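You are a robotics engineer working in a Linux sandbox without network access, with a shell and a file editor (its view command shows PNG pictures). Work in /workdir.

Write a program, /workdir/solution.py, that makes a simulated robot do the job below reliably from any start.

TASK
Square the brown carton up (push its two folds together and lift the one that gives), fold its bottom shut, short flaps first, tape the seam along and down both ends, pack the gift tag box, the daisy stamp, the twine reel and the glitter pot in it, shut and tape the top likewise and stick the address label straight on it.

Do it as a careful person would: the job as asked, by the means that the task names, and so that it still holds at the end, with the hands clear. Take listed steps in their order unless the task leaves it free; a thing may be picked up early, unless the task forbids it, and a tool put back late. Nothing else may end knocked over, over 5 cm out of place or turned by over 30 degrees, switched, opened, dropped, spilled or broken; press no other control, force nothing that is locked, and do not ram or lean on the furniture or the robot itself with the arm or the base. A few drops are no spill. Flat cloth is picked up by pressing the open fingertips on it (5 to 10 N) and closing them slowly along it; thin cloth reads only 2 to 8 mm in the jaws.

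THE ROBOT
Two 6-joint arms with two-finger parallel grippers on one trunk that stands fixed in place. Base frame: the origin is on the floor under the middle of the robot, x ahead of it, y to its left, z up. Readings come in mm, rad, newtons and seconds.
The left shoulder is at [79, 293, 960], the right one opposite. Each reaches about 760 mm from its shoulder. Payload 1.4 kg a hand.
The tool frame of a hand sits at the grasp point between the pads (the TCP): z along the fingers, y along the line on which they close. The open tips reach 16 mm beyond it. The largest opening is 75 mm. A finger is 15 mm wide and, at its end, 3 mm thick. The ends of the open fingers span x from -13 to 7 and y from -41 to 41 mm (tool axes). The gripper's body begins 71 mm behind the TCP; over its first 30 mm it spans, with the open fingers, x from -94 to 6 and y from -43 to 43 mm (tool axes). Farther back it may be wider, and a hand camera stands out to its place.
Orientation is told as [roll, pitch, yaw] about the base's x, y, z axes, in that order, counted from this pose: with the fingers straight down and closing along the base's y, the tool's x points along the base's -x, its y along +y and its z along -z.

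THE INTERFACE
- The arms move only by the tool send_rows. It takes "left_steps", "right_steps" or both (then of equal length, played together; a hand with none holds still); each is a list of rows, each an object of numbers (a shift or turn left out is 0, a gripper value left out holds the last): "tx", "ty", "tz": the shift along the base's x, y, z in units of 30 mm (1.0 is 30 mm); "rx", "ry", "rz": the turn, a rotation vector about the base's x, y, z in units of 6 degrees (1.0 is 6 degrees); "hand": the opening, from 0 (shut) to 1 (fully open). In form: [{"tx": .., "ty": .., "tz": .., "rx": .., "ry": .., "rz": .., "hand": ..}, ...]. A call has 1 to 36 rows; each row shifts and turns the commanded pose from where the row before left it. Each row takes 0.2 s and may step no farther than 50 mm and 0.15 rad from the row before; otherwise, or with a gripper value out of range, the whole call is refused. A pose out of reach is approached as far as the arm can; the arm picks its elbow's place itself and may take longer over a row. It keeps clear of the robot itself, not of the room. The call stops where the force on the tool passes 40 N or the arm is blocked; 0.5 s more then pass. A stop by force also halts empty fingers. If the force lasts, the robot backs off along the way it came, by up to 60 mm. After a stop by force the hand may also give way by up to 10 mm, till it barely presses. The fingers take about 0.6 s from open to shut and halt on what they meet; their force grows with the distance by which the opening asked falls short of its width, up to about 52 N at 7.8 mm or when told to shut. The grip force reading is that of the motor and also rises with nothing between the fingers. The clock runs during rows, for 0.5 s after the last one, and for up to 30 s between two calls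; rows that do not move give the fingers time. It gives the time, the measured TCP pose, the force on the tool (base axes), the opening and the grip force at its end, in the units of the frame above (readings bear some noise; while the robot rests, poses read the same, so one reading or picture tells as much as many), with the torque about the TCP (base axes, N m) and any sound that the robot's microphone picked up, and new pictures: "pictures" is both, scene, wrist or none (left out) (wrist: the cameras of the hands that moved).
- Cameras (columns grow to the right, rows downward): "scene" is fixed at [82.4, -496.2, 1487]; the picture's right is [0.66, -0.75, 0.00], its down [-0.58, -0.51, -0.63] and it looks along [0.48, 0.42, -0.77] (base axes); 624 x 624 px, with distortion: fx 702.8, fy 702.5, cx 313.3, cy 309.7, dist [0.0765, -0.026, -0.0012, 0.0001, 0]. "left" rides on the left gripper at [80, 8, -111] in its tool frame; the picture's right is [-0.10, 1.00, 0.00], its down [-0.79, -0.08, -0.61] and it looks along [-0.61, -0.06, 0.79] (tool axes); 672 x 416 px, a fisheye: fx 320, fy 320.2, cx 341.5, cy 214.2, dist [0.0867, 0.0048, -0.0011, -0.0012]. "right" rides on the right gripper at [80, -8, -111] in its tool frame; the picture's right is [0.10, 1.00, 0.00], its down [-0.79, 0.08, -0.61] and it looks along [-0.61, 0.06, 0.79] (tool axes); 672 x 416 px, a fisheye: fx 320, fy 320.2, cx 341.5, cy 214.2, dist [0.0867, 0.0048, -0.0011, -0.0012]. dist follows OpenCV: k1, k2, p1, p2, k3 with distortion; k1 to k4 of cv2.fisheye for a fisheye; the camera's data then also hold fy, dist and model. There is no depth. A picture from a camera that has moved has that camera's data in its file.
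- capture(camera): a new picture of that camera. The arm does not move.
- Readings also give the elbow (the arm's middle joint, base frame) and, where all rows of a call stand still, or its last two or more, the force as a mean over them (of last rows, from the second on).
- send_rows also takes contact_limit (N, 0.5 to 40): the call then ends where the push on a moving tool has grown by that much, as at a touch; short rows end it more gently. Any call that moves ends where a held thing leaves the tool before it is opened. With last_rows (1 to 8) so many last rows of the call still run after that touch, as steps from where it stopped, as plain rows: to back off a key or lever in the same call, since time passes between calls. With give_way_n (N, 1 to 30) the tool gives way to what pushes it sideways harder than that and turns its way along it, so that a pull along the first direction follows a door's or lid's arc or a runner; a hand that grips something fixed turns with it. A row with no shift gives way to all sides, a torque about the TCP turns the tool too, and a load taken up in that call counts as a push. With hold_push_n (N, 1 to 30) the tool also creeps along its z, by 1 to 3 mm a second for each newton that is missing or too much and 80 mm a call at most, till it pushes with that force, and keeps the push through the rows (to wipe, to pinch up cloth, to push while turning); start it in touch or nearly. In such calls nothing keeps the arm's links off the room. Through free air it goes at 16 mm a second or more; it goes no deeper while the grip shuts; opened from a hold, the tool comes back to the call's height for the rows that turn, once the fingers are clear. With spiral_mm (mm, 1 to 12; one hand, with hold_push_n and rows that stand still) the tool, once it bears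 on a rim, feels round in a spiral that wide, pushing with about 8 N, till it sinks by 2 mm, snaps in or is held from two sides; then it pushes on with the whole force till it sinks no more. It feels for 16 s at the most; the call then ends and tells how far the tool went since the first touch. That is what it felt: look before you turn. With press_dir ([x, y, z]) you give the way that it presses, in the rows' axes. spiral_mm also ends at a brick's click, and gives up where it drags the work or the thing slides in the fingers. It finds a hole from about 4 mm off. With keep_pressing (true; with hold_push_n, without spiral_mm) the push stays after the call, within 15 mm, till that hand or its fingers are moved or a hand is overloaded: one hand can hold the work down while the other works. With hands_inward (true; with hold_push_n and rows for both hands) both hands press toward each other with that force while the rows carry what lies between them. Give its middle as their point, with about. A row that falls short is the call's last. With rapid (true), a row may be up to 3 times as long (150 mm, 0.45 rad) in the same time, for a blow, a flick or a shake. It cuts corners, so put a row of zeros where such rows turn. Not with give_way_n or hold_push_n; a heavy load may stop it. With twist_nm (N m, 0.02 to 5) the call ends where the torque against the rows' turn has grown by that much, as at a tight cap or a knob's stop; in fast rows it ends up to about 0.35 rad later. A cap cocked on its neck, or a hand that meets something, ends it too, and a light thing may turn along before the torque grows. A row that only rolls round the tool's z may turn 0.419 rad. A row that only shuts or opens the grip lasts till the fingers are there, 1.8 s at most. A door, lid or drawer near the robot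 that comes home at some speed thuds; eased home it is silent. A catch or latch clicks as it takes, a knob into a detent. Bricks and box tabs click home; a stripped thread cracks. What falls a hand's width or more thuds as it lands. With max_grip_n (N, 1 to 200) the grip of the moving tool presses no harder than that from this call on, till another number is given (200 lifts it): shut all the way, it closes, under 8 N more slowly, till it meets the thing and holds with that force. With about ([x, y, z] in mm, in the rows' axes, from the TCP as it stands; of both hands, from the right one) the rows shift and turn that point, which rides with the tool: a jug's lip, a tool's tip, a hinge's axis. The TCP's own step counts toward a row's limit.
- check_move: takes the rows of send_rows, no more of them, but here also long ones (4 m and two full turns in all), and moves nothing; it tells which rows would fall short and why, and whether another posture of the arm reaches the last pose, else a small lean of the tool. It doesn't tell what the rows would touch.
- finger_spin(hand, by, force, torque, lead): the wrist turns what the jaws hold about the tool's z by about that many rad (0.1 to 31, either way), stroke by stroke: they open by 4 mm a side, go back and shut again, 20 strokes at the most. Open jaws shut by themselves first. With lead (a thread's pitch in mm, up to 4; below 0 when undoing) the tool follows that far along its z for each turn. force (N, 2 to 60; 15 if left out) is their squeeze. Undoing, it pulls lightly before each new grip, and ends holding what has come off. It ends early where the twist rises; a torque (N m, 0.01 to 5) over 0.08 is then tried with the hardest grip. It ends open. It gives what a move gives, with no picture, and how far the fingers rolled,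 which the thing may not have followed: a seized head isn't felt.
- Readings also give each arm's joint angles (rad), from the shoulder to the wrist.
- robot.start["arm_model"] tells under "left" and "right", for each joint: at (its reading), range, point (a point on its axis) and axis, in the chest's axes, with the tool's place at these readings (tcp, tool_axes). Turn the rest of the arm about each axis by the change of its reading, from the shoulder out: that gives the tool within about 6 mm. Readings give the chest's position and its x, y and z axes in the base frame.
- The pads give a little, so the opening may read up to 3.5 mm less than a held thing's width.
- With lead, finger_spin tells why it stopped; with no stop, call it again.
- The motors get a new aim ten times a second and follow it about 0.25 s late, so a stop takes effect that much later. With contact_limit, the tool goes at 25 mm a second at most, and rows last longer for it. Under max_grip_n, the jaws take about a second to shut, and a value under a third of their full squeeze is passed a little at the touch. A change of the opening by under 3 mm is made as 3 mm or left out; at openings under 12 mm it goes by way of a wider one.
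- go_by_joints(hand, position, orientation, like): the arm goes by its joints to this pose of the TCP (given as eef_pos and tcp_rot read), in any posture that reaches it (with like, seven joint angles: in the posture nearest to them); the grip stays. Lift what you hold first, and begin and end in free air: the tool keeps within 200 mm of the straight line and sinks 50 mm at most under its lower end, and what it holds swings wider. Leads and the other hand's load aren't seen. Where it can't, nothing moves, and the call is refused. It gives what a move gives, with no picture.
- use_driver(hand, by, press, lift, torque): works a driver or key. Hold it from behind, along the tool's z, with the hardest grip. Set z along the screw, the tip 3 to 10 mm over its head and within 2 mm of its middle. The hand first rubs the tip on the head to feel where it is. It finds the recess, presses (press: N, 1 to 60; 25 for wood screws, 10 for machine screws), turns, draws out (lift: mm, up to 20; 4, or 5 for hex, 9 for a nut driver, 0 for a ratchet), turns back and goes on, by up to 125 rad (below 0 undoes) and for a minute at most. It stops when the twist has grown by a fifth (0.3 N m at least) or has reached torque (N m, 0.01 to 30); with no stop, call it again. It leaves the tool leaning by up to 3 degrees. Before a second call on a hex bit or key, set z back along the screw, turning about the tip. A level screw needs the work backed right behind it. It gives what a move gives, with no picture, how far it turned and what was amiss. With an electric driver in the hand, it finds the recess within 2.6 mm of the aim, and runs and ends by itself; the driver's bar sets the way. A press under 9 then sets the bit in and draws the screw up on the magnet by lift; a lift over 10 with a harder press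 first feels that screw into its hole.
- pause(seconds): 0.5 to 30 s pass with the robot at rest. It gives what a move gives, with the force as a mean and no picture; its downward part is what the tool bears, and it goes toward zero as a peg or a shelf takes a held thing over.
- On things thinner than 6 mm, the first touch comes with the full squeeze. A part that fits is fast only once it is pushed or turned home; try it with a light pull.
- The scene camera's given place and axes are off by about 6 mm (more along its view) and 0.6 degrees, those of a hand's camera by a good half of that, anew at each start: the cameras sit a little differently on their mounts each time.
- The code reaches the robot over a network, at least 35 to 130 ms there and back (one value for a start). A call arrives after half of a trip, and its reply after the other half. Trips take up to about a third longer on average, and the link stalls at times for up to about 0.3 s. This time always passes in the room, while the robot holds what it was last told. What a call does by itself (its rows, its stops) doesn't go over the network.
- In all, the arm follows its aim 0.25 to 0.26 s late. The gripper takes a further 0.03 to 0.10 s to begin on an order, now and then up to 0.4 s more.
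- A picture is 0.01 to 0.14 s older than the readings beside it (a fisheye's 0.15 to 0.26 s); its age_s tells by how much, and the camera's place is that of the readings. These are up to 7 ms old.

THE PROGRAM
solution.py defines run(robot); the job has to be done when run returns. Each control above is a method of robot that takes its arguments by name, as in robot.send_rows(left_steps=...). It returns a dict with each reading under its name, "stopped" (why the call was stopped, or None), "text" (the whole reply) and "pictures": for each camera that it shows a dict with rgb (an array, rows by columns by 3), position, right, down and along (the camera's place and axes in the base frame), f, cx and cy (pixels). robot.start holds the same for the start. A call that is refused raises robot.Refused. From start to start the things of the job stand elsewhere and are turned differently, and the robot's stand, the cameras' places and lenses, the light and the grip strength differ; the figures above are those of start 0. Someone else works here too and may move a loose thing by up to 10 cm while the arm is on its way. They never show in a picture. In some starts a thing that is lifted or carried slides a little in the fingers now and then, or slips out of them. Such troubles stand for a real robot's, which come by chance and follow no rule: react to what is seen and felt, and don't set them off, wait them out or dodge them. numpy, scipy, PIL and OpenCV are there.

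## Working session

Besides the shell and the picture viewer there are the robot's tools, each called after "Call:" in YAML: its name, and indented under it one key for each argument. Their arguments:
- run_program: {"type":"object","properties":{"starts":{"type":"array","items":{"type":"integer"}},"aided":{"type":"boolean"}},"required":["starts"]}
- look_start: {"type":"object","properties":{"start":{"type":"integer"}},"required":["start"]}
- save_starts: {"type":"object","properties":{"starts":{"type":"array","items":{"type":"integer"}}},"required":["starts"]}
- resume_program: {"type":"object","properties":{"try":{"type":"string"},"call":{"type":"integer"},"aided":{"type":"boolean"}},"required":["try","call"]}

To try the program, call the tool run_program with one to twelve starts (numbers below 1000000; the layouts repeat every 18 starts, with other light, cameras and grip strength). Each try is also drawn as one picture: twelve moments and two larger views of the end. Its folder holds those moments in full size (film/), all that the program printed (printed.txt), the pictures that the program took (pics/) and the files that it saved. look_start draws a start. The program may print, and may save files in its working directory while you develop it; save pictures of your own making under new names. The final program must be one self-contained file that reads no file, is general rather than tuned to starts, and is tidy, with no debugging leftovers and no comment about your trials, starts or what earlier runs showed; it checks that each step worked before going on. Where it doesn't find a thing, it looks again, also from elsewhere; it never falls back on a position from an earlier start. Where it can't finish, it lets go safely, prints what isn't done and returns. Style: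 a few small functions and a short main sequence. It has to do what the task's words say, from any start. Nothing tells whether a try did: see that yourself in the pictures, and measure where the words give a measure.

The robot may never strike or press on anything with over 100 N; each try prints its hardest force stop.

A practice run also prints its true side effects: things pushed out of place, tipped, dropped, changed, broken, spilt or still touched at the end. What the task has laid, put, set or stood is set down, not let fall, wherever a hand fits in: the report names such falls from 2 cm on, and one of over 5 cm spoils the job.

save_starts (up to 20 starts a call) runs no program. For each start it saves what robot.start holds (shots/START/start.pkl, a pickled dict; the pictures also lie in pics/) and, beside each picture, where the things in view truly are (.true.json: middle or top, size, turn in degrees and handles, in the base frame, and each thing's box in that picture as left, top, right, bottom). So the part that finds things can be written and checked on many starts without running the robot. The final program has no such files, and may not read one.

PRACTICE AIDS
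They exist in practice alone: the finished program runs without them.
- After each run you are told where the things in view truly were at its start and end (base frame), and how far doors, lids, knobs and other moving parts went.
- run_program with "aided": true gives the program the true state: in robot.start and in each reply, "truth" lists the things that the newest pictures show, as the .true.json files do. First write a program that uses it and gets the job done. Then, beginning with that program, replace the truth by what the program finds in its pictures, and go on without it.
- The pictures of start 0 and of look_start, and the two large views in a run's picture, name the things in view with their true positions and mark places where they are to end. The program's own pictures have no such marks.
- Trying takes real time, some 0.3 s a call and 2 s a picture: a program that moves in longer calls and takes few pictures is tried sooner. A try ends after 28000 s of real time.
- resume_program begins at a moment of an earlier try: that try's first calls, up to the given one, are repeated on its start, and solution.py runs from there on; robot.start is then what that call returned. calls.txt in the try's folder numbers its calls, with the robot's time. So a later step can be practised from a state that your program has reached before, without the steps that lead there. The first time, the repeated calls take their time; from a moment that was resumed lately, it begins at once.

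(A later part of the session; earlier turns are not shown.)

```bash
cd /workdir; ls runs | tail -15; cat src/f_a_model.py src/f_c_fold.py
```

```text
103_start77
103_start85
103_start86
104_start103
104_start104
104_start55
104_start60
104_start61
104_start63
104_start66
104_start70
104_start74
104_start76
104_start83
104_start95


# ---------------------------------------------------------------- the carton

HALF = vec(78.5, 108.5, 51)
BOARD, FLAP, SLOT, TOP = 3.5, 76.0, 6.0, 53.0
FLAT, OPENED = -86.5, -48.5
UNSQUARED = (FLAT, -77, -67, -57.5, OPENED, -40)
PANELS = list(itertools.product(("short", "long"), (1, -1)))


class Carton:
    """The opened carton. Its frame sits in the middle: x across the seam, y along it, z to the end that is worked on."""

    def __init__(self, T, shear=0.0, folds=None):
        self.T, self.shear = T, shear
        self.folds = folds or {(kind, side, end): 0.0 for kind, side in PANELS for end in (1, -1)}

    def moved(self, T=None, shear=None):
        return Carton(self.T if T is None else T, self.shear if shear is None else shear, dict(self.folds))

    def stands(self):
        return abs(self.T[2, 2]) > 0.5

    def is_tube(self):
        return max(self.folds.values()) < 20

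    def wall(self, kind, side):
        """A wall's frame: x along it, y out of its outer face, z to the end that is worked on."""
        slant = turn(Z, self.shear)
        if kind == "short":
            return self.T @ pose(side * (HALF[1] - BOARD / 2) * Y, slant @ turn(Z, 90 - 90 * side))
        return self.T @ pose(slant @ X * side * (HALF[0] - BOARD / 2), turn(Z, -90 * side))

    def flap(self, kind, side, angle=None, end=1):
        """A flap's frame: x along its crease, y out of its outer face, z to its free edge."""
        crease = pose((HALF[2] - 4 * (kind == "short")) * Z, turn(X, self.folds[kind, side, end] if angle is None else angle))
        return self.wall(kind, side) @ pose(R=turn(Y, 90 - 90 * end)) @ crease

    def blocks(self, but=()):
        parts = []
        for kind, side in PANELS:
            wall = vec(HALF[0], BOARD / 2, HALF[2] - 4) if kind == "short" else vec(HALF[1], BOARD / 2, HALF[2])
            parts.append(block(self.wall(kind, side), -wall, wall))
            parts += [block(self.flap(kind, side, end=end), (SLOT - wall[0], -BOARD / 2, 0), (wall[0] - SLOT, BOARD / 2, FLAP))
                      for end in (1, -1) if (kind, side, end) not in but]
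        return parts


def lying(front, shear):
    """The carton on its side, given the place of the wall that lies on the mat."""
    return Carton(front @ pose(BOARD / 2 * Z, turn(Y, -90)) @ pose(turn(Z, shear) @ X * (HALF[0] - BOARD / 2)), shear)


def underside(carton):
    """The place of the wall on which a lying carton rests."""
    return carton.T @ inv(lying(np.eye(4), carton.shear).T)


# ---------------------------------------------------------------- working the carton

def drag_flat(rig, goal):
    """Presses a hand on each half of the flat carton and draws it to a place."""
    fronts, plans, others = slide(underside(rig.carton), goal, (0, 0, 0.25, 0.5, 0.75, 1)), {}, []
    for arm in rig.arms:
        points = vec(*[[(x, -75 - arm.sign * y, z) for z in (50, 11, 11, 11, 11, 11)] for x, y in ((0, 105), (-40, 105), (-40, 65), (-40, 140))])
        paths = (fronts @ touch(points[:, None], Z, STEEP[:, None])[0]).reshape(-1, 6, 4, 4)
        slants = np.maximum(paths[:, 1, 2, 2] + 0.7, 0)  # The flanks of the fingers are smooth: only their ends hold.
        plans[arm] = rig.choose(arm, paths, others, 0, 2 * weakness(arm, paths[:, 1], 10) + 60 * slants + np.repeat((0, 1, 3, 2), len(STEEP)))
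        others = [(T, half + 15) for T, half in arm_blocks(arm, plans[arm], 0)]
    rig.grip({arm: 0 for arm in rig.arms})
    approach(rig, plans)
    rig.move({arm: plan[1] for arm, plan in plans.items()}, speed=10)
    pulls = {arm: 2.5 * unit((plan[-1] - plan[1])[:3, 3] + 0.1 * Z) for arm, plan in plans.items()}
    rig.work({arm: [(T, share * pulls[arm] - 7 * Z) for T, share in zip(plan[1:], (0, 1, 1, 1, 1))] for arm, plan in plans.items()}, most=5, across=True)
    rig.go({arm: [(arm.now(), -7 * Z), arm.now(), pose(45 * Z) @ arm.now()] for arm in rig.arms}, speed=15)
    rig.carton.T = lying(goal, rig.carton.shear).T
    rig.rest(*rig.arms)


def plan_opening(rig, angles):
    """The ways of a hand at each fold as the carton opens by these angles, and the places of the wall that stays on the mat."""
    (left, right), front = rig.arms, underside(rig.carton)
    widest = np.maximum.accumulate(angles)
    late, ups = np.interp(widest, (55, 97), (0, 1)), np.interp(widest[3:], (35, 62), (0, 26))
    fronts = front @ pose(late[:, None] * (np.clip(410 - front[0, 3], 0, 35), -60, 0))
    folds = (fronts @ pose((0, -105, BOARD), turn(X, -angles)) @ pose(-153.5 * Y))[:, :3, 3]
    # Where the fold juts out over the table's edge, the fingers push it with their roots: so the wrist gives less.
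    deep = 50 * (apply(inv(rig.mat), folds[0])[0] < TABLE_EDGE - 20)
    right.point = TIP - deep * Z
    tips = folds - np.r_[16, 14, np.full(11, 8), 20, 35][:, None] * front[:3, 1] + np.r_[45, np.interp(angles[1:], (2, 60), (-6, -10))][:, None] * Z
    leans, yaws, more, overs = vec(*itertools.product(range(-20, 61, 5), range(-30, 31, 10), (0, 15), (10, 18))).T[..., None]
    paths = tip_at(tips, front[:3, :3] @ turn(Y, -leans - more * late) @ turn(X, -overs) @ facing(-Z, Y) @ turn(Z, yaws)) @ pose(deep * (1 - late)[:, None] * Z)
    costs = (np.abs(leans) + np.abs(yaws) + more + 2 * overs)[:, 0] / 5 + 2 * weakness(right, paths[:, 4], 25, front[:3, 1])
    plans = {right: rig.choose(right, paths, [], 0, costs)}
    stops = vec([0, 122, 55], [0, 117, 4], [0, 110, 0], *[[0, 106 - up / slope, up] for up, slope in zip(ups, np.tan(np.radians(widest[3:])))])
    leans, unders, yaws = vec(*itertools.product(range(5, 51, 5), range(15, 41, 5), range(-40, 41, 10))).T[..., None]
    axes = turn(X, -18 * late) @ turn(Y, -leans) @ turn(X, -unders) @ facing(-Z, -X) @ turn(Z, yaws)
    paths = tip_at((fronts @ pose(stops))[:, :3, 3], front[:3, :3] @ axes)
    # The fingertip's low corner should lead, and meet the fold at the height of its crease.
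    leads, heights = 15 * axes[:, 0, 1, 0] * np.sign(axes[:, 0, 2, 0]), 6 * np.abs(axes[:, 0, 2, 1])
    costs = np.abs(leans - 15)[:, 0] / 5 + 4 * np.abs(heights - 3.2) + 2 * np.abs(leads - 3.5) + 2 * weakness(left, paths[:, 4], 22, front[:3, 1])
    merit, mark, path = best(left, paths, rig.fixtures(*lying(fronts, angles - 90).blocks()), 0, costs)
    plans[left] = rig.adopt(left, merit, min(mark, np.interp(merit - mark, (70, 90), (-1.4, 0.2)) if mark > 0 else mark - 1.4), path)
    return plans, fronts


def open_up(rig):
    """Pushes the two folds of the flat carton together and raises the one that gives."""
    flat = rig.carton.shear < -80
    angles = np.maximum(vec(2, 2, 2, 3, 5, 12, 24, 35, 48, 62, 78, 97, 70, 45, 25), 0 if flat else rig.carton.shear + 90)
    (left, right), (plans, fronts) = rig.arms, plan_opening(rig, angles)
    inward = fronts[0, :3, 1]
    most = min(arm.strength(arm.joints(plans[arm][4])[0], inward) + 4 * (arm is left) for arm in rig.arms)
    note("strength", *[arm.strength(arm.joints(plans[arm][4])[0], inward).round() for arm in rig.arms], *[(fronts[0, :3, :3].T @ plans[arm][4][:3, :3])[1, k] for arm, k in ((left, 0), (right, 2))])
    rig.adopt(right, 0, (most - 21) / 4, None)
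    pushes = np.minimum(vec(0, 0, 4, 14, 25, 25, 21, 12, 6, 3, 2, 2, 0, 0, 0), most if flat else 8)[:, None]
    presses = np.r_[0, 0, np.full(6, 7), np.zeros(7)][:, None]
    forces = {right: pushes * (fronts[0, :3, :3] @ turn(X, -angles / 3) @ Y), left: -(0.9 * pushes + 1) * inward - presses * Z}

    def advance(steps, speed):
        rig.go({arm: list(zip(plans[arm][steps], forces[arm][steps])) for arm in rig.arms}, speed)
        brief(rig, "open", left.force, right.force, "%.1f" % np.linalg.norm(apply(left.now(), TIP) - apply(right.now(), right.point)))
        return np.linalg.norm(apply(left.now(), TIP) - apply(right.now(), right.point))

    rig.grip({left: 0, right: 0})
    approach(rig, plans, None)
    rig.move({arm: pose(10 * Z) @ plans[arm][1] for arm in rig.arms}, speed=15)
    rig.move({arm: plans[arm][1] for arm in rig.arms}, speed=3, within=1.5)
    rig.go({left: [(plans[left][2], -7 * Z)]}, speed=5)
    note("left tip", left.lag()[0])
    plans[left][2:, 2, 3] -= np.clip(left.lag()[0][2], -4, 4)
    advance([2, 3], 4)
    for _ in range(4):
        opened = advance([4] * 15, 4) - advance([5] * 8 + [6], 4) > 4 or not flat
        if opened:
            break
    for steps, speed in (([7, 8], 4), ([9, 10, 11], 6), ([12, 13, 14], 15)) if opened else (([4, 3, 2, 1], 6),):
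        advance(steps, speed)
    rig.move({arm: pose(40 * Z - 25 * arm.sign * inward) @ arm.goal for arm in rig.arms})
    right.unload()
    rig.expect(opened, "the carton's folds did not give")
    rig.carton = lying(fronts[-1], OPENED)


def stand_up(rig, goal):
    """Takes the lying carton by its upper flap, draws its far lower edge to the goal while raising it, and rolls it upright over that edge."""
    carton = rig.carton
    edge = pose((inv(carton.T) @ carton.flap("long", -1, end=-1) @ pose(FLAP * Z * (carton.folds["long", -1, -1] < 45)))[:3, 3])
    tilts, lifts = vec(0, 0, 0, 12, 25, 38, 50, 61, 72, 72, 81, 90, 90, 90), vec(0, 0, 0, 0, 0, 3, 7, 10, 12, 6, 3, 0, 0, 0)
    start = carton.T @ edge @ pose(R=turn(Y, 90))
    end = goal @ pose(R=turn(Z, 180 * (goal[:3, 1] @ start[:3, 1] < 0))) @ edge
    stages = carton.moved(pose(lifts[:, None] * Z) @ slide(start, end, np.minimum(tilts / 72, 1)) @ pose(R=turn(Y, tilts - 90)) @ inv(edge))
    paths, costs = [], []
    for first, last, along, yaw, roll in itertools.product((-15, -25, -35, -45), (-4, 4, 12), (-60, -40, -20, 0), range(-50, 51, 10), (0, 180)):
        flaps = stages.flap("long", 1, np.interp(tilts, (0, 72, 90), (first, -6, last)))
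        flaps[:3] = pose(vec([-45, 0, 8], [-10, 0, -0.5 * abs(first)], [0, 0, 0]) @ start[:3, :3].T) @ flaps[:3]
        flaps[-1] = flaps[-1] @ pose((0, 0, 55))
        heights = 35 + max(-first - 25, 0) * (tilts > 0)
        paths.append(flaps @ pose(along * X + heights[:, None] * Z, turn(Y, yaw) @ turn(X, 180) @ turn(Z, roll)))
        costs.append(abs(first) / 5 + (last + abs(along) / 2 + abs(yaw) / 2) / 12)
    blocks, openings = rig.fixtures(*stages.blocks(but=[("long", 1, 1)])), np.r_[0.8, 0.8, np.zeros(10), 0.6, 0.6]
    arm, plan = rig.either({arm: best(arm, np.array(paths), blocks, openings, np.array(costs)) for arm in rig.arms})
    rig.rest(rig.other(arm))
    pinch(rig, {arm: plan}, 0.8, 3)
    rig.or_else, carton.T = [carton.moved()], goal
    rig.go({arm: plan[3:9]}, speed=12)
    brief(rig, "raised", arm.lag()[0])
    rig.go({arm: [(T, -press * Z) for T, press in zip(plan[9:-1], (0, 1, 3, 4))]}, speed=10)
    brief(rig, "stood", arm.lag()[0])
    release(rig, {arm: plan[-1]}, 0.6)


def pinches(rig, arm, stages, kind, side, things=()):
    """A plan to take an upright flap from above, to keep hold of it through the carton's stages, and to let go."""
    paths, costs = [], []
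    middle = 0 if kind == "short" else side * arm.sign * 55
    bends = (0, -7, -14) if np.any(np.greater(stages.shear, 20)) else (0,)
    for bend, height, along, yaw, roll in itertools.product(bends, (52, 62), (-30, -15, 0, 15, 30), range(-60, 61, 10), (0, 180)):
        grips = stages.flap(kind, side, stages.folds[kind, side, 1] + bend * np.clip(stages.shear / 40, 0, 1)) @ pose((middle + along, 0, height), turn(Y, yaw) @ turn(X, 180) @ turn(Z, roll))
        grips[[0, -1]] = lifted(grips[[0, -1]])
        paths.append(grips)
        costs.append((abs(along) + abs(yaw) / 2 - 2 * bend + height) / 12)
    openings = np.r_[0.5, 0.5, np.zeros(len(grips) - 4), 0.5, 0.5]
    return best(arm, np.array(paths), rig.fixtures(*stages.blocks(but=[(kind, side, 1)]), *things), openings, np.array(costs))


def pinch(rig, plans, opening=0.5, steps=2):
    """Takes hold of flaps as the first poses of each hand's plan tell."""
    rig.grip({arm: opening for arm in plans})
    approach(rig, plans)
    rig.go({arm: plan[1:steps] for arm, plan in plans.items()}, speed=10)
    rig.grip({arm: 0 for arm in plans}, rows=5)
    note("pinched", [arm.width for arm in plans])
    rig.expect(all(1 < arm.width < 8 for arm in plans), "the fingers missed the flap")
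    for arm in plans:
        arm.taken_at = arm.goal


def release(rig, goals, opening=0.5):
    """Ends all pushing, opens the hands and takes them to these poses."""
    rig.go({arm: [arm.goal] for arm in goals})
    for arm in goals:
        arm.unload()
    rig.grip({arm: opening for arm in goals})
    rig.move(goals, speed=15, within=6)


def square(rig, spot, past=57):
    """Takes both short flaps, bends the carton so far past square that it stays square, and sets it on the spot."""
    carton, over = rig.carton, -past * np.sign(rig.carton.shear)
    shears = np.r_[[carton.shear] * 2, np.linspace(carton.shear, over, 7), over / 2, 0, 0, 0]
    places = slide(carton.T @ pose(R=turn(Z, carton.shear / 2)), spot, np.r_[0, 0, 0, 0.4, 0.8, np.ones(8)]) @ pose(R=turn(Z, -shears / 2))
    places[:, 2, 3] += np.r_[0, 0, np.full(9, 10), -3, -3]
    plans, others = {}, []
    for arm in rig.arms:
        plans[arm] = rig.adopt(arm, *pinches(rig, arm, carton.moved(places, shears), "short", -arm.sign, others))
        others = [(T, half + 15) for T, half in arm_blocks(arm, plans[arm], 0.5)]
    pinch(rig, plans)
    rig.go({arm: plan[2:9] for arm, plan in plans.items()}, speed=12)
    rig.go({arm: plan[9:-1] for arm, plan in plans.items()}, speed=12)
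    carton.T, carton.shear = spot, 0.0
    release(rig, {arm: plan[-1] for arm, plan in plans.items()})


def hold(rig, arms, flaps, spot):
    """The one of these hands that does it best pinches one of these flaps. Returns it, and its way to draw the carton square and to the spot."""
    stages = rig.carton.moved(slide(rig.carton.T, spot, (0, 0, 0.25, 0.5, 0.75, 1, 1)), rig.carton.shear * vec(1, 1, 0.5, 0, -0.2, -0.2, -0.2))
    arm, plan = rig.either({arm: max([pinches(rig, arm, stages, *flap) for flap in flaps], key=lambda plan: plan[0]) for arm in arms})
    rig.rest(rig.other(arm))
    pinch(rig, {arm: plan})
    return arm, plan


def shift(rig, spot):
    """Draws the carton to a spot by its upright flaps, in two goes if it has to turn far. While no flap is folded, it takes both hands to keep it square."""
    for goal in slide(rig.carton.T, spot, [1] if within(rig.carton.T, spot, 999, 60) else [0.3, 1]):
        if within(rig.carton.T, goal, 12, 4):
            continue
        if rig.carton.is_tube():
            square(rig, goal, 0)
        else:
            arm, plan = hold(rig, rig.arms, [flap for flap in PANELS if rig.carton.folds[(*flap, 1)] < 20], goal)
            rig.go({arm: plan[2:-1]}, speed=12)
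            rig.work({arm: [(plan[-2], np.zeros(3))]}, most=2)
            rig.carton.T = goal
            release(rig, {arm: plan[-1]})
        locate(rig)


def sweep(rig, arm, kind, side, angles, things, radius=58):
    """The best way for shut fingers to come to a flap, to sweep it through these angles and to draw back."""
    frames, options = rig.carton.flap(kind, side, angles), []
    stages = rig.carton.moved()
    stages.folds[kind, side, 1] = angles + 2
    for along in (0, -20, 20) if kind == "short" else (0,):
        points = (frames @ pose(vec([along, 20, radius + 15], *[[along, 2, radius]] * (len(angles) - 2), [along, 22, radius])))[:, :3, 3]
        poses, slopes = touch(points, frames[:, :3, 1], DOWNWARD[:, None])
        rises = -DOWNWARD[..., 2] @ frames[:, :3, 2].T
        poses[..., :3, 3] += (np.maximum(-slopes, 0) * (FLAP - radius) / np.maximum(rises, 0.3))[..., None] * frames[:, :3, 1]
        costs = abs(along) / 100 + 12 * np.maximum(np.interp(angles, (40, 80), (0.25, 0.1)) - slopes, 0)
        options.append(smoothest(arm, poses, rig.fixtures(*stages.blocks(), *things), 0, costs))
        if options[-1][1] > 2:
            break
    return rig.adopt(arm, *max(options, key=lambda option: option[0]))


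def bend(rig, kind, side):
    """Pinches a flap, bends it part of the way down and lets its crease set."""
    carton, first = rig.carton, rig.carton.folds[kind, side, 1]
    last = 56 if kind == "short" else 48
    angles, folded = vec(first, first, 20, 35, last, 0.56 * last, 0.56 * last), carton.moved()
    folded.folds[kind, side, 1] = angles
    places = list(itertools.product(range(-60, 61, 30) if kind == "long" else range(-40, 41, 20), range(-50, 51, 10), [61]))
    places += [(end * along, end * yaw, height) for end, along, yaw, height in itertools.product((1, -1), (92, 100), range(0, 101, 5), (50, 61, 68)) if kind == "long"]
    grips = np.array([pose((along, 0, height), turn(Y, yaw) @ turn(X, 180) @ turn(Z, roll)) for along, yaw, height in places for roll in (0, 180)])
    paths = carton.flap(kind, side, angles) @ grips[:, None] @ pose(-np.r_[38, np.zeros(5), 38][:, None] * Z)
    blocks = rig.fixtures(*folded.blocks(but=[(kind, side, 1)]))
    costs = np.abs(grips[:, 0, 3]) / 10 * (kind == "short") + np.abs(grips[:, 2, 3] - 61) / 4 + (np.abs(grips[:, 0, 3]) > 95)
    arm, plan = rig.either({arm: best(arm, paths, blocks, np.r_[0.45, 0.45, 0, 0, 0, 0.35, 0.35], costs) for arm in rig.arms})
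    rig.rest(rig.other(arm))
    pinch(rig, {arm: plan}, 0.45)
    arm.point = apply(inv(plan[1]) @ carton.flap(kind, side), (0, 0, 0))
    rig.worked_on({(kind, side): angles[-1]})
    rig.go({arm: [(T, -6 * Z) for T in plan[1:5]]}, speed=12)
    rig.wait(6)
    snap(rig, "bent")
    rig.go({arm: [(plan[5], -4 * Z)]}, speed=12)
    release(rig, {arm: plan[-1]}, 0.35)


def fold_down(rig, side):
    """Sweeps a short flap down and lets its crease set, while the other hand holds the carton."""
    carton, arm, other = rig.carton, rig.arms[side < 0], rig.arms[side > 0]
    _, holding = hold(rig, [other], [("short", -side)] if carton.folds["short", -side, 1] < 20 else [("long", 1), ("long", -1)], carton.T)
    first, carton.shear = carton.folds["short", side, 1], 0.0
    angles = np.r_[first, np.linspace(first, 150, int(10 - first // 15)), 112, 90]
    plan = sweep(rig, arm, "short", side, angles, arm_blocks(other))
    rig.grip({arm: 0})
    rig.travel(arm, plan[0], within=2)
    pushes = -carton.flap("short", side, angles)[:, :3, 1] * np.interp(angles - first, (0, 15 + first, 90), (0, 3.5, 4.5))[:, None]
    backing = 2 * carton.wall("short", side)[:3, 1] * (first < 20) - pushes * (1, 1, 0) - 13 * Z
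    rig.worked_on({("short", side): 88})
    rig.work({arm: list(zip(plan, pushes))[1:-2], other: [(holding[min(k + 2, 5)], push) for k, push in enumerate(backing[1:-2])]}, within=7, helper=other)
    rig.wait(5)
    snap(rig, "folded")
    rig.go({arm: plan[-2:], other: [other.goal] * 2}, speed=12)
    rig.rest(arm)
    release(rig, {other: holding[-1]})


def press_long(rig):
    """Presses both long flaps down together, a hand on each, so that the carton stays where it is, and lets their creases set."""
    carton, paths = rig.carton, {}
    rig.grip({arm: 0 for arm in rig.arms})
    for arm in rig.arms:
        first = carton.folds["long", -arm.sign, 1]
        angles = np.r_[first - 4, np.linspace(first - 2, 90, 5), 70, 52]
        plan = sweep(rig, arm, "long", -arm.sign, angles, [block(carton.T, (0, -400, TOP + 15), (400 * arm.sign, 400, 600))])
        approach(rig, {arm: plan})
        paths[arm] = list(zip(plan, -carton.flap("long", -arm.sign, angles)[:, :3, 1] * (0.6, 0.6, 1) * vec(0, 0, 3, 6, 8, 10, 0, 0)[:, None]))
    rig.worked_on({("long", 1): 52, ("long", -1): 52})
    rig.work({arm: path[1:-2] for arm, path in paths.items()}, most=3)
    rig.wait(7)
    snap(rig, "pressed")
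    flat = all(abs(arm.lag()[0][2]) < 14 for arm in rig.arms)
    rig.go({arm: path[-2:] for arm, path in paths.items()}, speed=12)
    rig.rest(*rig.arms)
    rig.expect(flat, "a long flap did not go down")


def press_top(rig, arm, places, press, things):
    """Presses shut fingertips on the taped top, at one of the places (x, y, cost) where they are clear of these things."""
    points = places[:, None, None] * (1, 1, 0) + (TOP + vec(35, 0))[:, None] * Z
    paths = touch(apply(rig.carton.T, points), Z, STEEP[:, None])[0].reshape(-1, 2, 4, 4)
    plan = rig.choose(arm, paths, things + rig.carton.blocks(), 0, np.repeat(places[:, 2], len(STEEP)) + weakness(arm, paths[:, -1], press))
    rig.grip({arm: 0})
    rig.travel(arm, plan[0], within=2)
    rig.go({arm: [plan[1], (plan[1], -press * Z)]}, speed=10)


def lift_off(rig, arm):
    rig.go({arm: [arm.goal, pose(45 * Z) @ arm.goal]}, speed=15)
    rig.rest(arm)


def on_bottom(spot):
    return flat_pose(*spot[:2, 3], heading(spot), TABLE + TOP)


def tip_over(rig, spot):
    """Takes the carton between two fingertips and tips it on to its right side. The right hand lets it down and slips out."""
    (left, right), carton = rig.arms, rig.carton
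    tilts = vec(0, 0, 0, 0, 10, 20, 30, 40, 50, 60, 70, 76, 82, 87, 90, 90)
    levels = slide(carton.T, spot, np.minimum(tilts / 60, 1))
    frames = levels @ pose(R=turn(Y, -tilts))
    frames[:, 2, 3] = TABLE + (HALF[2] + FLAP) * np.cos(np.radians(tilts)) + HALF[0] * np.sin(np.radians(tilts))
    stages, normals = carton.moved(frames), frames[:, :3, 0]
    outs, squeezes = HALF[0] + np.r_[30, 6, np.zeros(13), 30], np.r_[0, 0, 0, np.full(8, 3.5), 4, 4, 4, 4, 0]
    points = frames[:, :3, 3] + 18 * frames[:, :3, 2]
    tips = points - (outs + 3)[:, None] * normals
    tips[-5:] = (frames[-5:] @ pose((-HALF[0], 0, TOP)))[:, :3, 3] + vec(32, 30, 12, -15, -40)[:, None] * spot[:3, 0]
    tips[-5:, 2] = TABLE + vec(24, 7, 6, 6, 15)
    paths, costs = [], []
    for first, least, yaw, side in itertools.product((10, 20, 30), (8, 13, 18), range(-50, 51, 10), (1, -1)):
        dips = np.interp(tilts, (20, 60, 70, 76, 82), (first, least, least, 22, 32))
        paths.append(tip_at(tips, levels[:, :3, :3] @ turn(Z, yaw) @ turn(Y, dips) @ facing(X, side * Y)))
        costs.append(abs(yaw) / 15 + first / 20 + least / 2)
    plans = {right: rig.choose(right, np.array(paths), carton.moved(np.concatenate([frames[:9], pose(999 * Z) @ frames[9:]])).blocks(), 0, np.array(costs))}
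    poses, slopes = touch(points + outs[:, None] * normals, normals, DOWNWARD[:, None])
    plans[left] = rig.adopt(left, *smoothest(left, poses, rig.fixtures(*stages.blocks()), 0, 10 * np.maximum(0.2 - slopes, 0), 3))
    rig.grip({left: 0, right: 0})
    approach(rig, plans)
    rig.move({arm: plan[1] for arm, plan in plans.items()}, speed=12, within=2)
    forces = {left: -squeezes[:, None] * normals, right: (squeezes * np.interp(tilts, (70, 82), (1, 0)))[:, None] * normals}
    for _ in range(2):
        rig.go({arm: [(plan[3], forces[arm][3])] for arm, plan in plans.items()}, speed=10)
        play = (left.lag()[0] - right.lag()[0]) @ normals[0]
        note("play", play)
        plans[left][2:-1, :3, 3] -= np.clip(play, 0, 8) * normals[2:-1]
    paths = {arm: list(zip(plan, forces[arm])) for arm, plan in plans.items()}
    rig.carton = Carton(frames[-1] @ pose(R=turn(X, 180)), carton.shear, {(kind, side, -end): angle for (kind, side, end), angle in carton.folds.items()})
    rig.or_else = [carton, rig.carton.moved(on_bottom(spot))]
    rig.work({arm: path[3:11] for arm, path in paths.items()}, within=9, most=4, across=True)
    for k in range(11, len(tilts)):
        rig.go({arm: [path[k]] for arm, path in paths.items()}, speed=10)
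        brief(rig, tilts[k], *[arm.lag()[0] for arm in rig.arms])
    rig.rest(right, left)
```

```bash
cd /workdir; cat src/y_job.py src/z_run.py
```

```text
# ---------------------------------------------------------------- the job

def spots(rig, ideal, heading_at, height, outline=box(-78, 78, -108, 108), footing=vec([-70, 0], [0, -102], [0, 102]), count=14, rightmost=-150):
    """Free places for the carton with its footing on the table, unlike each other, those nearest to an ideal place and heading first."""
    places = apply(rig.mat, [(x, y, 0) for x in range(-190, 101, 10) for y in range(rightmost, 201, 10)])
    turns = vec(0, -12, 12, -24, 24)
    poses = pose(places[:, None], turn(Z, vec(*map(heading_at, places))[:, None] + turns)).reshape(-1, 4, 4)
    rim = np.concatenate([np.linspace(a, b, 6, endpoint=False) for a, b in zip(outline, np.roll(outline, 1, 0))])
    rim, feet = (points @ np.swapaxes(poses[:, :3, :2], 1, 2) + poses[:, None, :3, 3] + 15 * Z for points in (rim, footing))
    free = (apply(inv(rig.mat), feet)[..., 0].min(1) > TABLE_EDGE + 15) & (distances(rim, rig.fixtures(but=["table"])).min(1) > 25)
    costs = (np.linalg.norm(places[:, :2] - ideal, axis=1)[:, None] / 40 + np.abs(turns) / 12).ravel()
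    chosen = []
    for T in poses[free][np.argsort(costs[free])]:
        if len(chosen) < count and not any(within(T, other, 35, 10) for other in chosen):
            chosen.append(T)
    return [pose(height * Z) @ T for T in chosen]


def near_arm(rig):
    return min(rig.arms, key=lambda arm: np.linalg.norm(arm.base - apply(rig.mat, -150 * X)))


def squaring_spots(rig):
    return spots(rig, (400, -80), lambda place: np.mean([arm.bearing(place) for arm in rig.arms]) + 20, HALF[2] + FLAP)


def standing_spots(rig):
    return [T @ pose(R=turn(Z, -rig.carton.shear / 3)) for T in squaring_spots(rig)]


def survey(rig):
    """Finds the things of the job, with the arms out of the way."""
    mat = rig.mat
    rig.places.update(gun=mat @ pose((0, -320, 29)), feeder=mat @ pose((70, 310, 75)), tray=mat @ pose((-105, 320, 0)))
    rig.rest(*rig.arms)
    rig.places["leaflet"] = find_leaflet(rig.look(), mat)
    for name in ("gun", "feeder", "tray", *GOODS):
        rig.places.setdefault(name, rig.places["tray"] @ pose(4 * Z, turn(Z, 90)))
        seek(rig, name)
    rig.places["label"] = rig.places["feeder"]
    rig.carton = lying(mat @ pose((-55, 60, 0)), FLAT)


def seek(rig, name):
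    """Finds a thing with the scene camera, or else with a hand's camera from above."""
    if not find(rig, name):
        poses = pose(rig.places[name][:3, 3], DOWNWARD) @ pose((30, 0, -160))
        arm, plan = rig.either({arm: best(arm, poses[:, None], rig.around(arm), 1, 20 * DOWNWARD[:, 2, 2]) for arm in rig.arms})
        rig.travel(arm, plan[0])
        rig.expect(find(rig, name, arm), f"the {name} was not found")
        rig.rest(arm)


def lay_out(rig):
    """Draws the flat carton to a place where the hands can open it, unless it lies in one."""
    def trial(rig, front):
        rig.carton = lying(front, FLAT)
        open_up(rig)
        stand_up(rig, standing_spots(rig)[0])

    others = [T @ pose(75 * Y) for T in spots(rig, (410, -210), lambda _: heading(rig.mat) / 3, 0, box(-112, 112, -166, 166), vec([-30, -35], [-60, 180]), 20)]
    for enough in (0.1, -0.6, -1.4):
        front = underside(rig.carton)
        goal = rehearsed(rig, [front] + others, trial, enough)
        if within(front, goal, 12, 4):
            break
        drag_flat(rig, goal)
        locate(rig)
        others = [goal]


def erect(rig):
    locate(rig, shears=UNSQUARED)
    if not rig.carton.stands() and rig.carton.shear < -62:
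        if rig.carton.shear < -80:
            lay_out(rig)
        open_up(rig)
        locate(rig, shears=UNSQUARED)
        rig.expect(rig.carton.shear > -62, "the carton did not open")


def stand(rig):
    erect(rig)
    if not rig.carton.stands():
        stand_up(rig, rehearsed(rig, standing_spots(rig), stand_up))
        locate(rig, shears=UNSQUARED[1:])
        rig.expect(rig.carton.stands(), "the carton fell back")


def fold_both_shorts(rig):
    """Folds the short flaps that are still up, the far hand's first."""
    for side in (near_arm(rig).sign, -near_arm(rig).sign):
        if rig.carton.folds["short", side, 1] < 20 and not rig.packed:
            bend(rig, "short", side)
            locate(rig)
        if rig.carton.folds["short", side, 1] < 76:
            fold_down(rig, side)
            locate(rig)
            rig.expect(rig.carton.folds["short", side, 1] >= 76, "a short flap sprang back")


def square_up(rig):
    locate(rig, shears=[rig.carton.shear + more for more in (0, -12, 12)])
    if abs(rig.carton.shear) > 5:
        square(rig, rehearsed(rig, squaring_spots(rig), square))
        locate(rig, shears=range(-24, 17, 8))
        rig.expect(abs(rig.carton.shear) < 5, "the carton did not stay square")


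def fold_shorts(rig):
    def trial(rig, spot):
        shift(rig, spot)
        fold_both_shorts(rig)

    locate(rig)
    if abs(rig.carton.shear) > 8 and rig.carton.is_tube():
        square_up(rig)
    arm = near_arm(rig)
    options = spots(rig, (400, -80 * arm.sign), lambda place: arm.bearing(place) - 20 * arm.sign, rig.carton.T[2, 3] - TABLE)
    shift(rig, rehearsed(rig, [rig.carton.T] * within(rig.carton.T, options[0], 80, 30) + options, trial, 0.4))
    fold_both_shorts(rig)


def ready_gun(rig):
    """Moves the lying gun till the hand can take it for work."""
    for _ in range(3):
        if plan_work_grip(rig, rig.places["gun"])[1] < 0:
            swing_gun(rig, *gun_berths(rig))


def fold_both_longs(rig):
    for side in (-1, 1):
        if rig.carton.folds["long", side, 1] < 20:
            bend(rig, "long", side)
            locate(rig)
            rig.expect(rig.carton.folds["long", side, 1] >= 20, "a long flap did not stay bent")
    press_long(rig)


def run_tape(rig):
    lift_gun(rig)
    tape(rig)
    put_back(rig, rig.right)
    rig.rest(rig.right)


def fold_longs(rig):
    def trial(rig, spot):
        shift(rig, spot)
        ready_gun(rig)
        fold_both_longs(rig)
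        run_tape(rig)
        if rig.packed:
            lay_label(rig)

    locate(rig)
    if min(rig.carton.folds["long", side, 1] for side in (1, -1)) < 20:
        shift(rig, rehearsed(rig, spots(rig, (455, -120), lambda place: rig.right.bearing(place) + 27, rig.carton.T[2, 3] - TABLE, count=24, rightmost=-30), trial, 0.8))
    ready_gun(rig)
    fold_both_longs(rig)
    locate(rig)
    rig.expect(min(rig.carton.folds["long", side, 1] for side in (1, -1)) > 40, "a long flap sprang back")


def tape_end(rig):
    ready_gun(rig)
    locate(rig)
    run_tape(rig)
    locate(rig)
    rig.expect(rig.robot is None or tape_shown(rig.look(), rig.carton) > 0.4, "the tape does not cover the seam")


def turn_over(rig):
    def trial(rig, spot):
        tip_over(rig, spot)
        stand_up(rig, on_bottom(spot))

    locate(rig)
    if rig.carton.folds["long", 1, 1] > 45:
        rig.turning_spot = rehearsed(rig, spots(rig, (470, -90), lambda place: rig.right.bearing(place) + 42, 78, box(-60, 135, -108, 108), vec([-55, 0], [0, -102], [0, 102])), trial, 0.5)
        tip_over(rig, rig.turning_spot)
        locate(rig)
    if not rig.carton.stands():
        stand_up(rig, on_bottom(rig.turning_spot))
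        locate(rig)
    rig.expect(rig.carton.stands() and rig.carton.folds["long", 1, 1] < 45, "the carton did not turn over")


def pack_goods(rig):
    def trial(rig, spot):
        shift(rig, spot)
        for name in [name for name in GOODS if name not in rig.packed]:
            pack(rig, near_arm(rig), name)

    arm = near_arm(rig)
    locate(rig)
    if not rig.packed:
        shift(rig, rehearsed(rig, spots(rig, (425, -215 * arm.sign), arm.bearing, TOP), trial, 0.8))
    for name in [name for name in GOODS if name not in rig.packed]:
        locate(rig)
        find(rig, name)
        pack(rig, arm, name)


def return_gun(rig):
    seek(rig, "gun")
    home, offsets = rig.homes["gun"], vec(*itertools.product((0, -15, -28, 15), (0, -15, 15), (0, -10, -18, 10)))
    for _ in range(3):
        if not within(rig.places["gun"], home, 40, 24):
            swing_gun(rig, home @ flat_pose(*offsets.T, 0), np.abs(offsets).sum(1) / 5)
    rig.expect(within(rig.places["gun"], home, 40, 24), "the tape gun is not back in its place")


def stick_label(rig):
    locate(rig)
    seek(rig, "feeder")
    lay_label(rig)
    locate(rig)
    rig.places["label"] = rig.carton.T @ LABEL_PLACE
    rig.expect(find(rig, "label", reach=60), "the label is not on the carton")
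    note("label at", apply(inv(rig.carton.T), rig.places["label"][:3, 3]), heading(inv(rig.carton.T) @ rig.places["label"]))
    smooth_down(rig, rig.places.pop("label"))
    snap(rig, "labelled")


STEPS = [("measure the cameras and arms", calibrate), ("find the things", survey), ("open the carton", erect), ("stand it up", stand),
         ("square it", square_up), ("fold the bottom's short flaps", fold_shorts),
         ("fold the bottom's long flaps", fold_longs), ("tape the bottom", tape_end), ("turn the carton over", turn_over),
         ("pack the goods", pack_goods), ("fold the top's short flaps", fold_shorts), ("fold the top's long flaps", fold_longs),
         ("tape the top", tape_end), ("stick the label on", stick_label), ("put the tape gun back", return_gun)]


def withdraw(rig):
    """Sets down what the hands hold, lets go and takes the arms out of the way."""
    for arm in rig.arms:
        try:
            arm.accept()
            if arm.load and arm.width > 10:
                put_back(rig, arm)
            elif arm.load:
                rig.places[arm.load] = pose((arm.goal - arm.taken_at)[:3, 3] * (1, 1, 0)) @ arm.taken_at @ inv(arm.grip)
            arm.unload()
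            rig.grip({arm: min(arm.width / 75 + 0.3, 1)}, max_grip_n=200)
            if rig.places:
                rig.follow({arm: [lifted(arm.goal)]}, speed=15)
                arm.accept()
                rig.rest(arm)
        except Exception as trouble:
            print(f"The {arm.side} arm could not withdraw: {trouble}.")


def persist(rig, step, tries=5):
    """Does a step, and begins it anew if something goes wrong. Tells whether it was done."""
    for _ in range(tries):
        try:
            step(rig)
            return True
        except Exception as trouble:
            print(f"Trouble: {trouble}.")
            troubled(rig, trouble)
            withdraw(rig)
    return False


def run(robot):
    rig = Rig(robot)
    for k, (_, step) in enumerate(STEPS):
        if not persist(rig, step):
            print("Not done:", ", ".join(words for words, _ in STEPS[k:]) + ".")
            if rig.homes and step is not return_gun:
                persist(rig, return_gun, 1)
            return
    print("The carton is packed, taped and labelled.")
```

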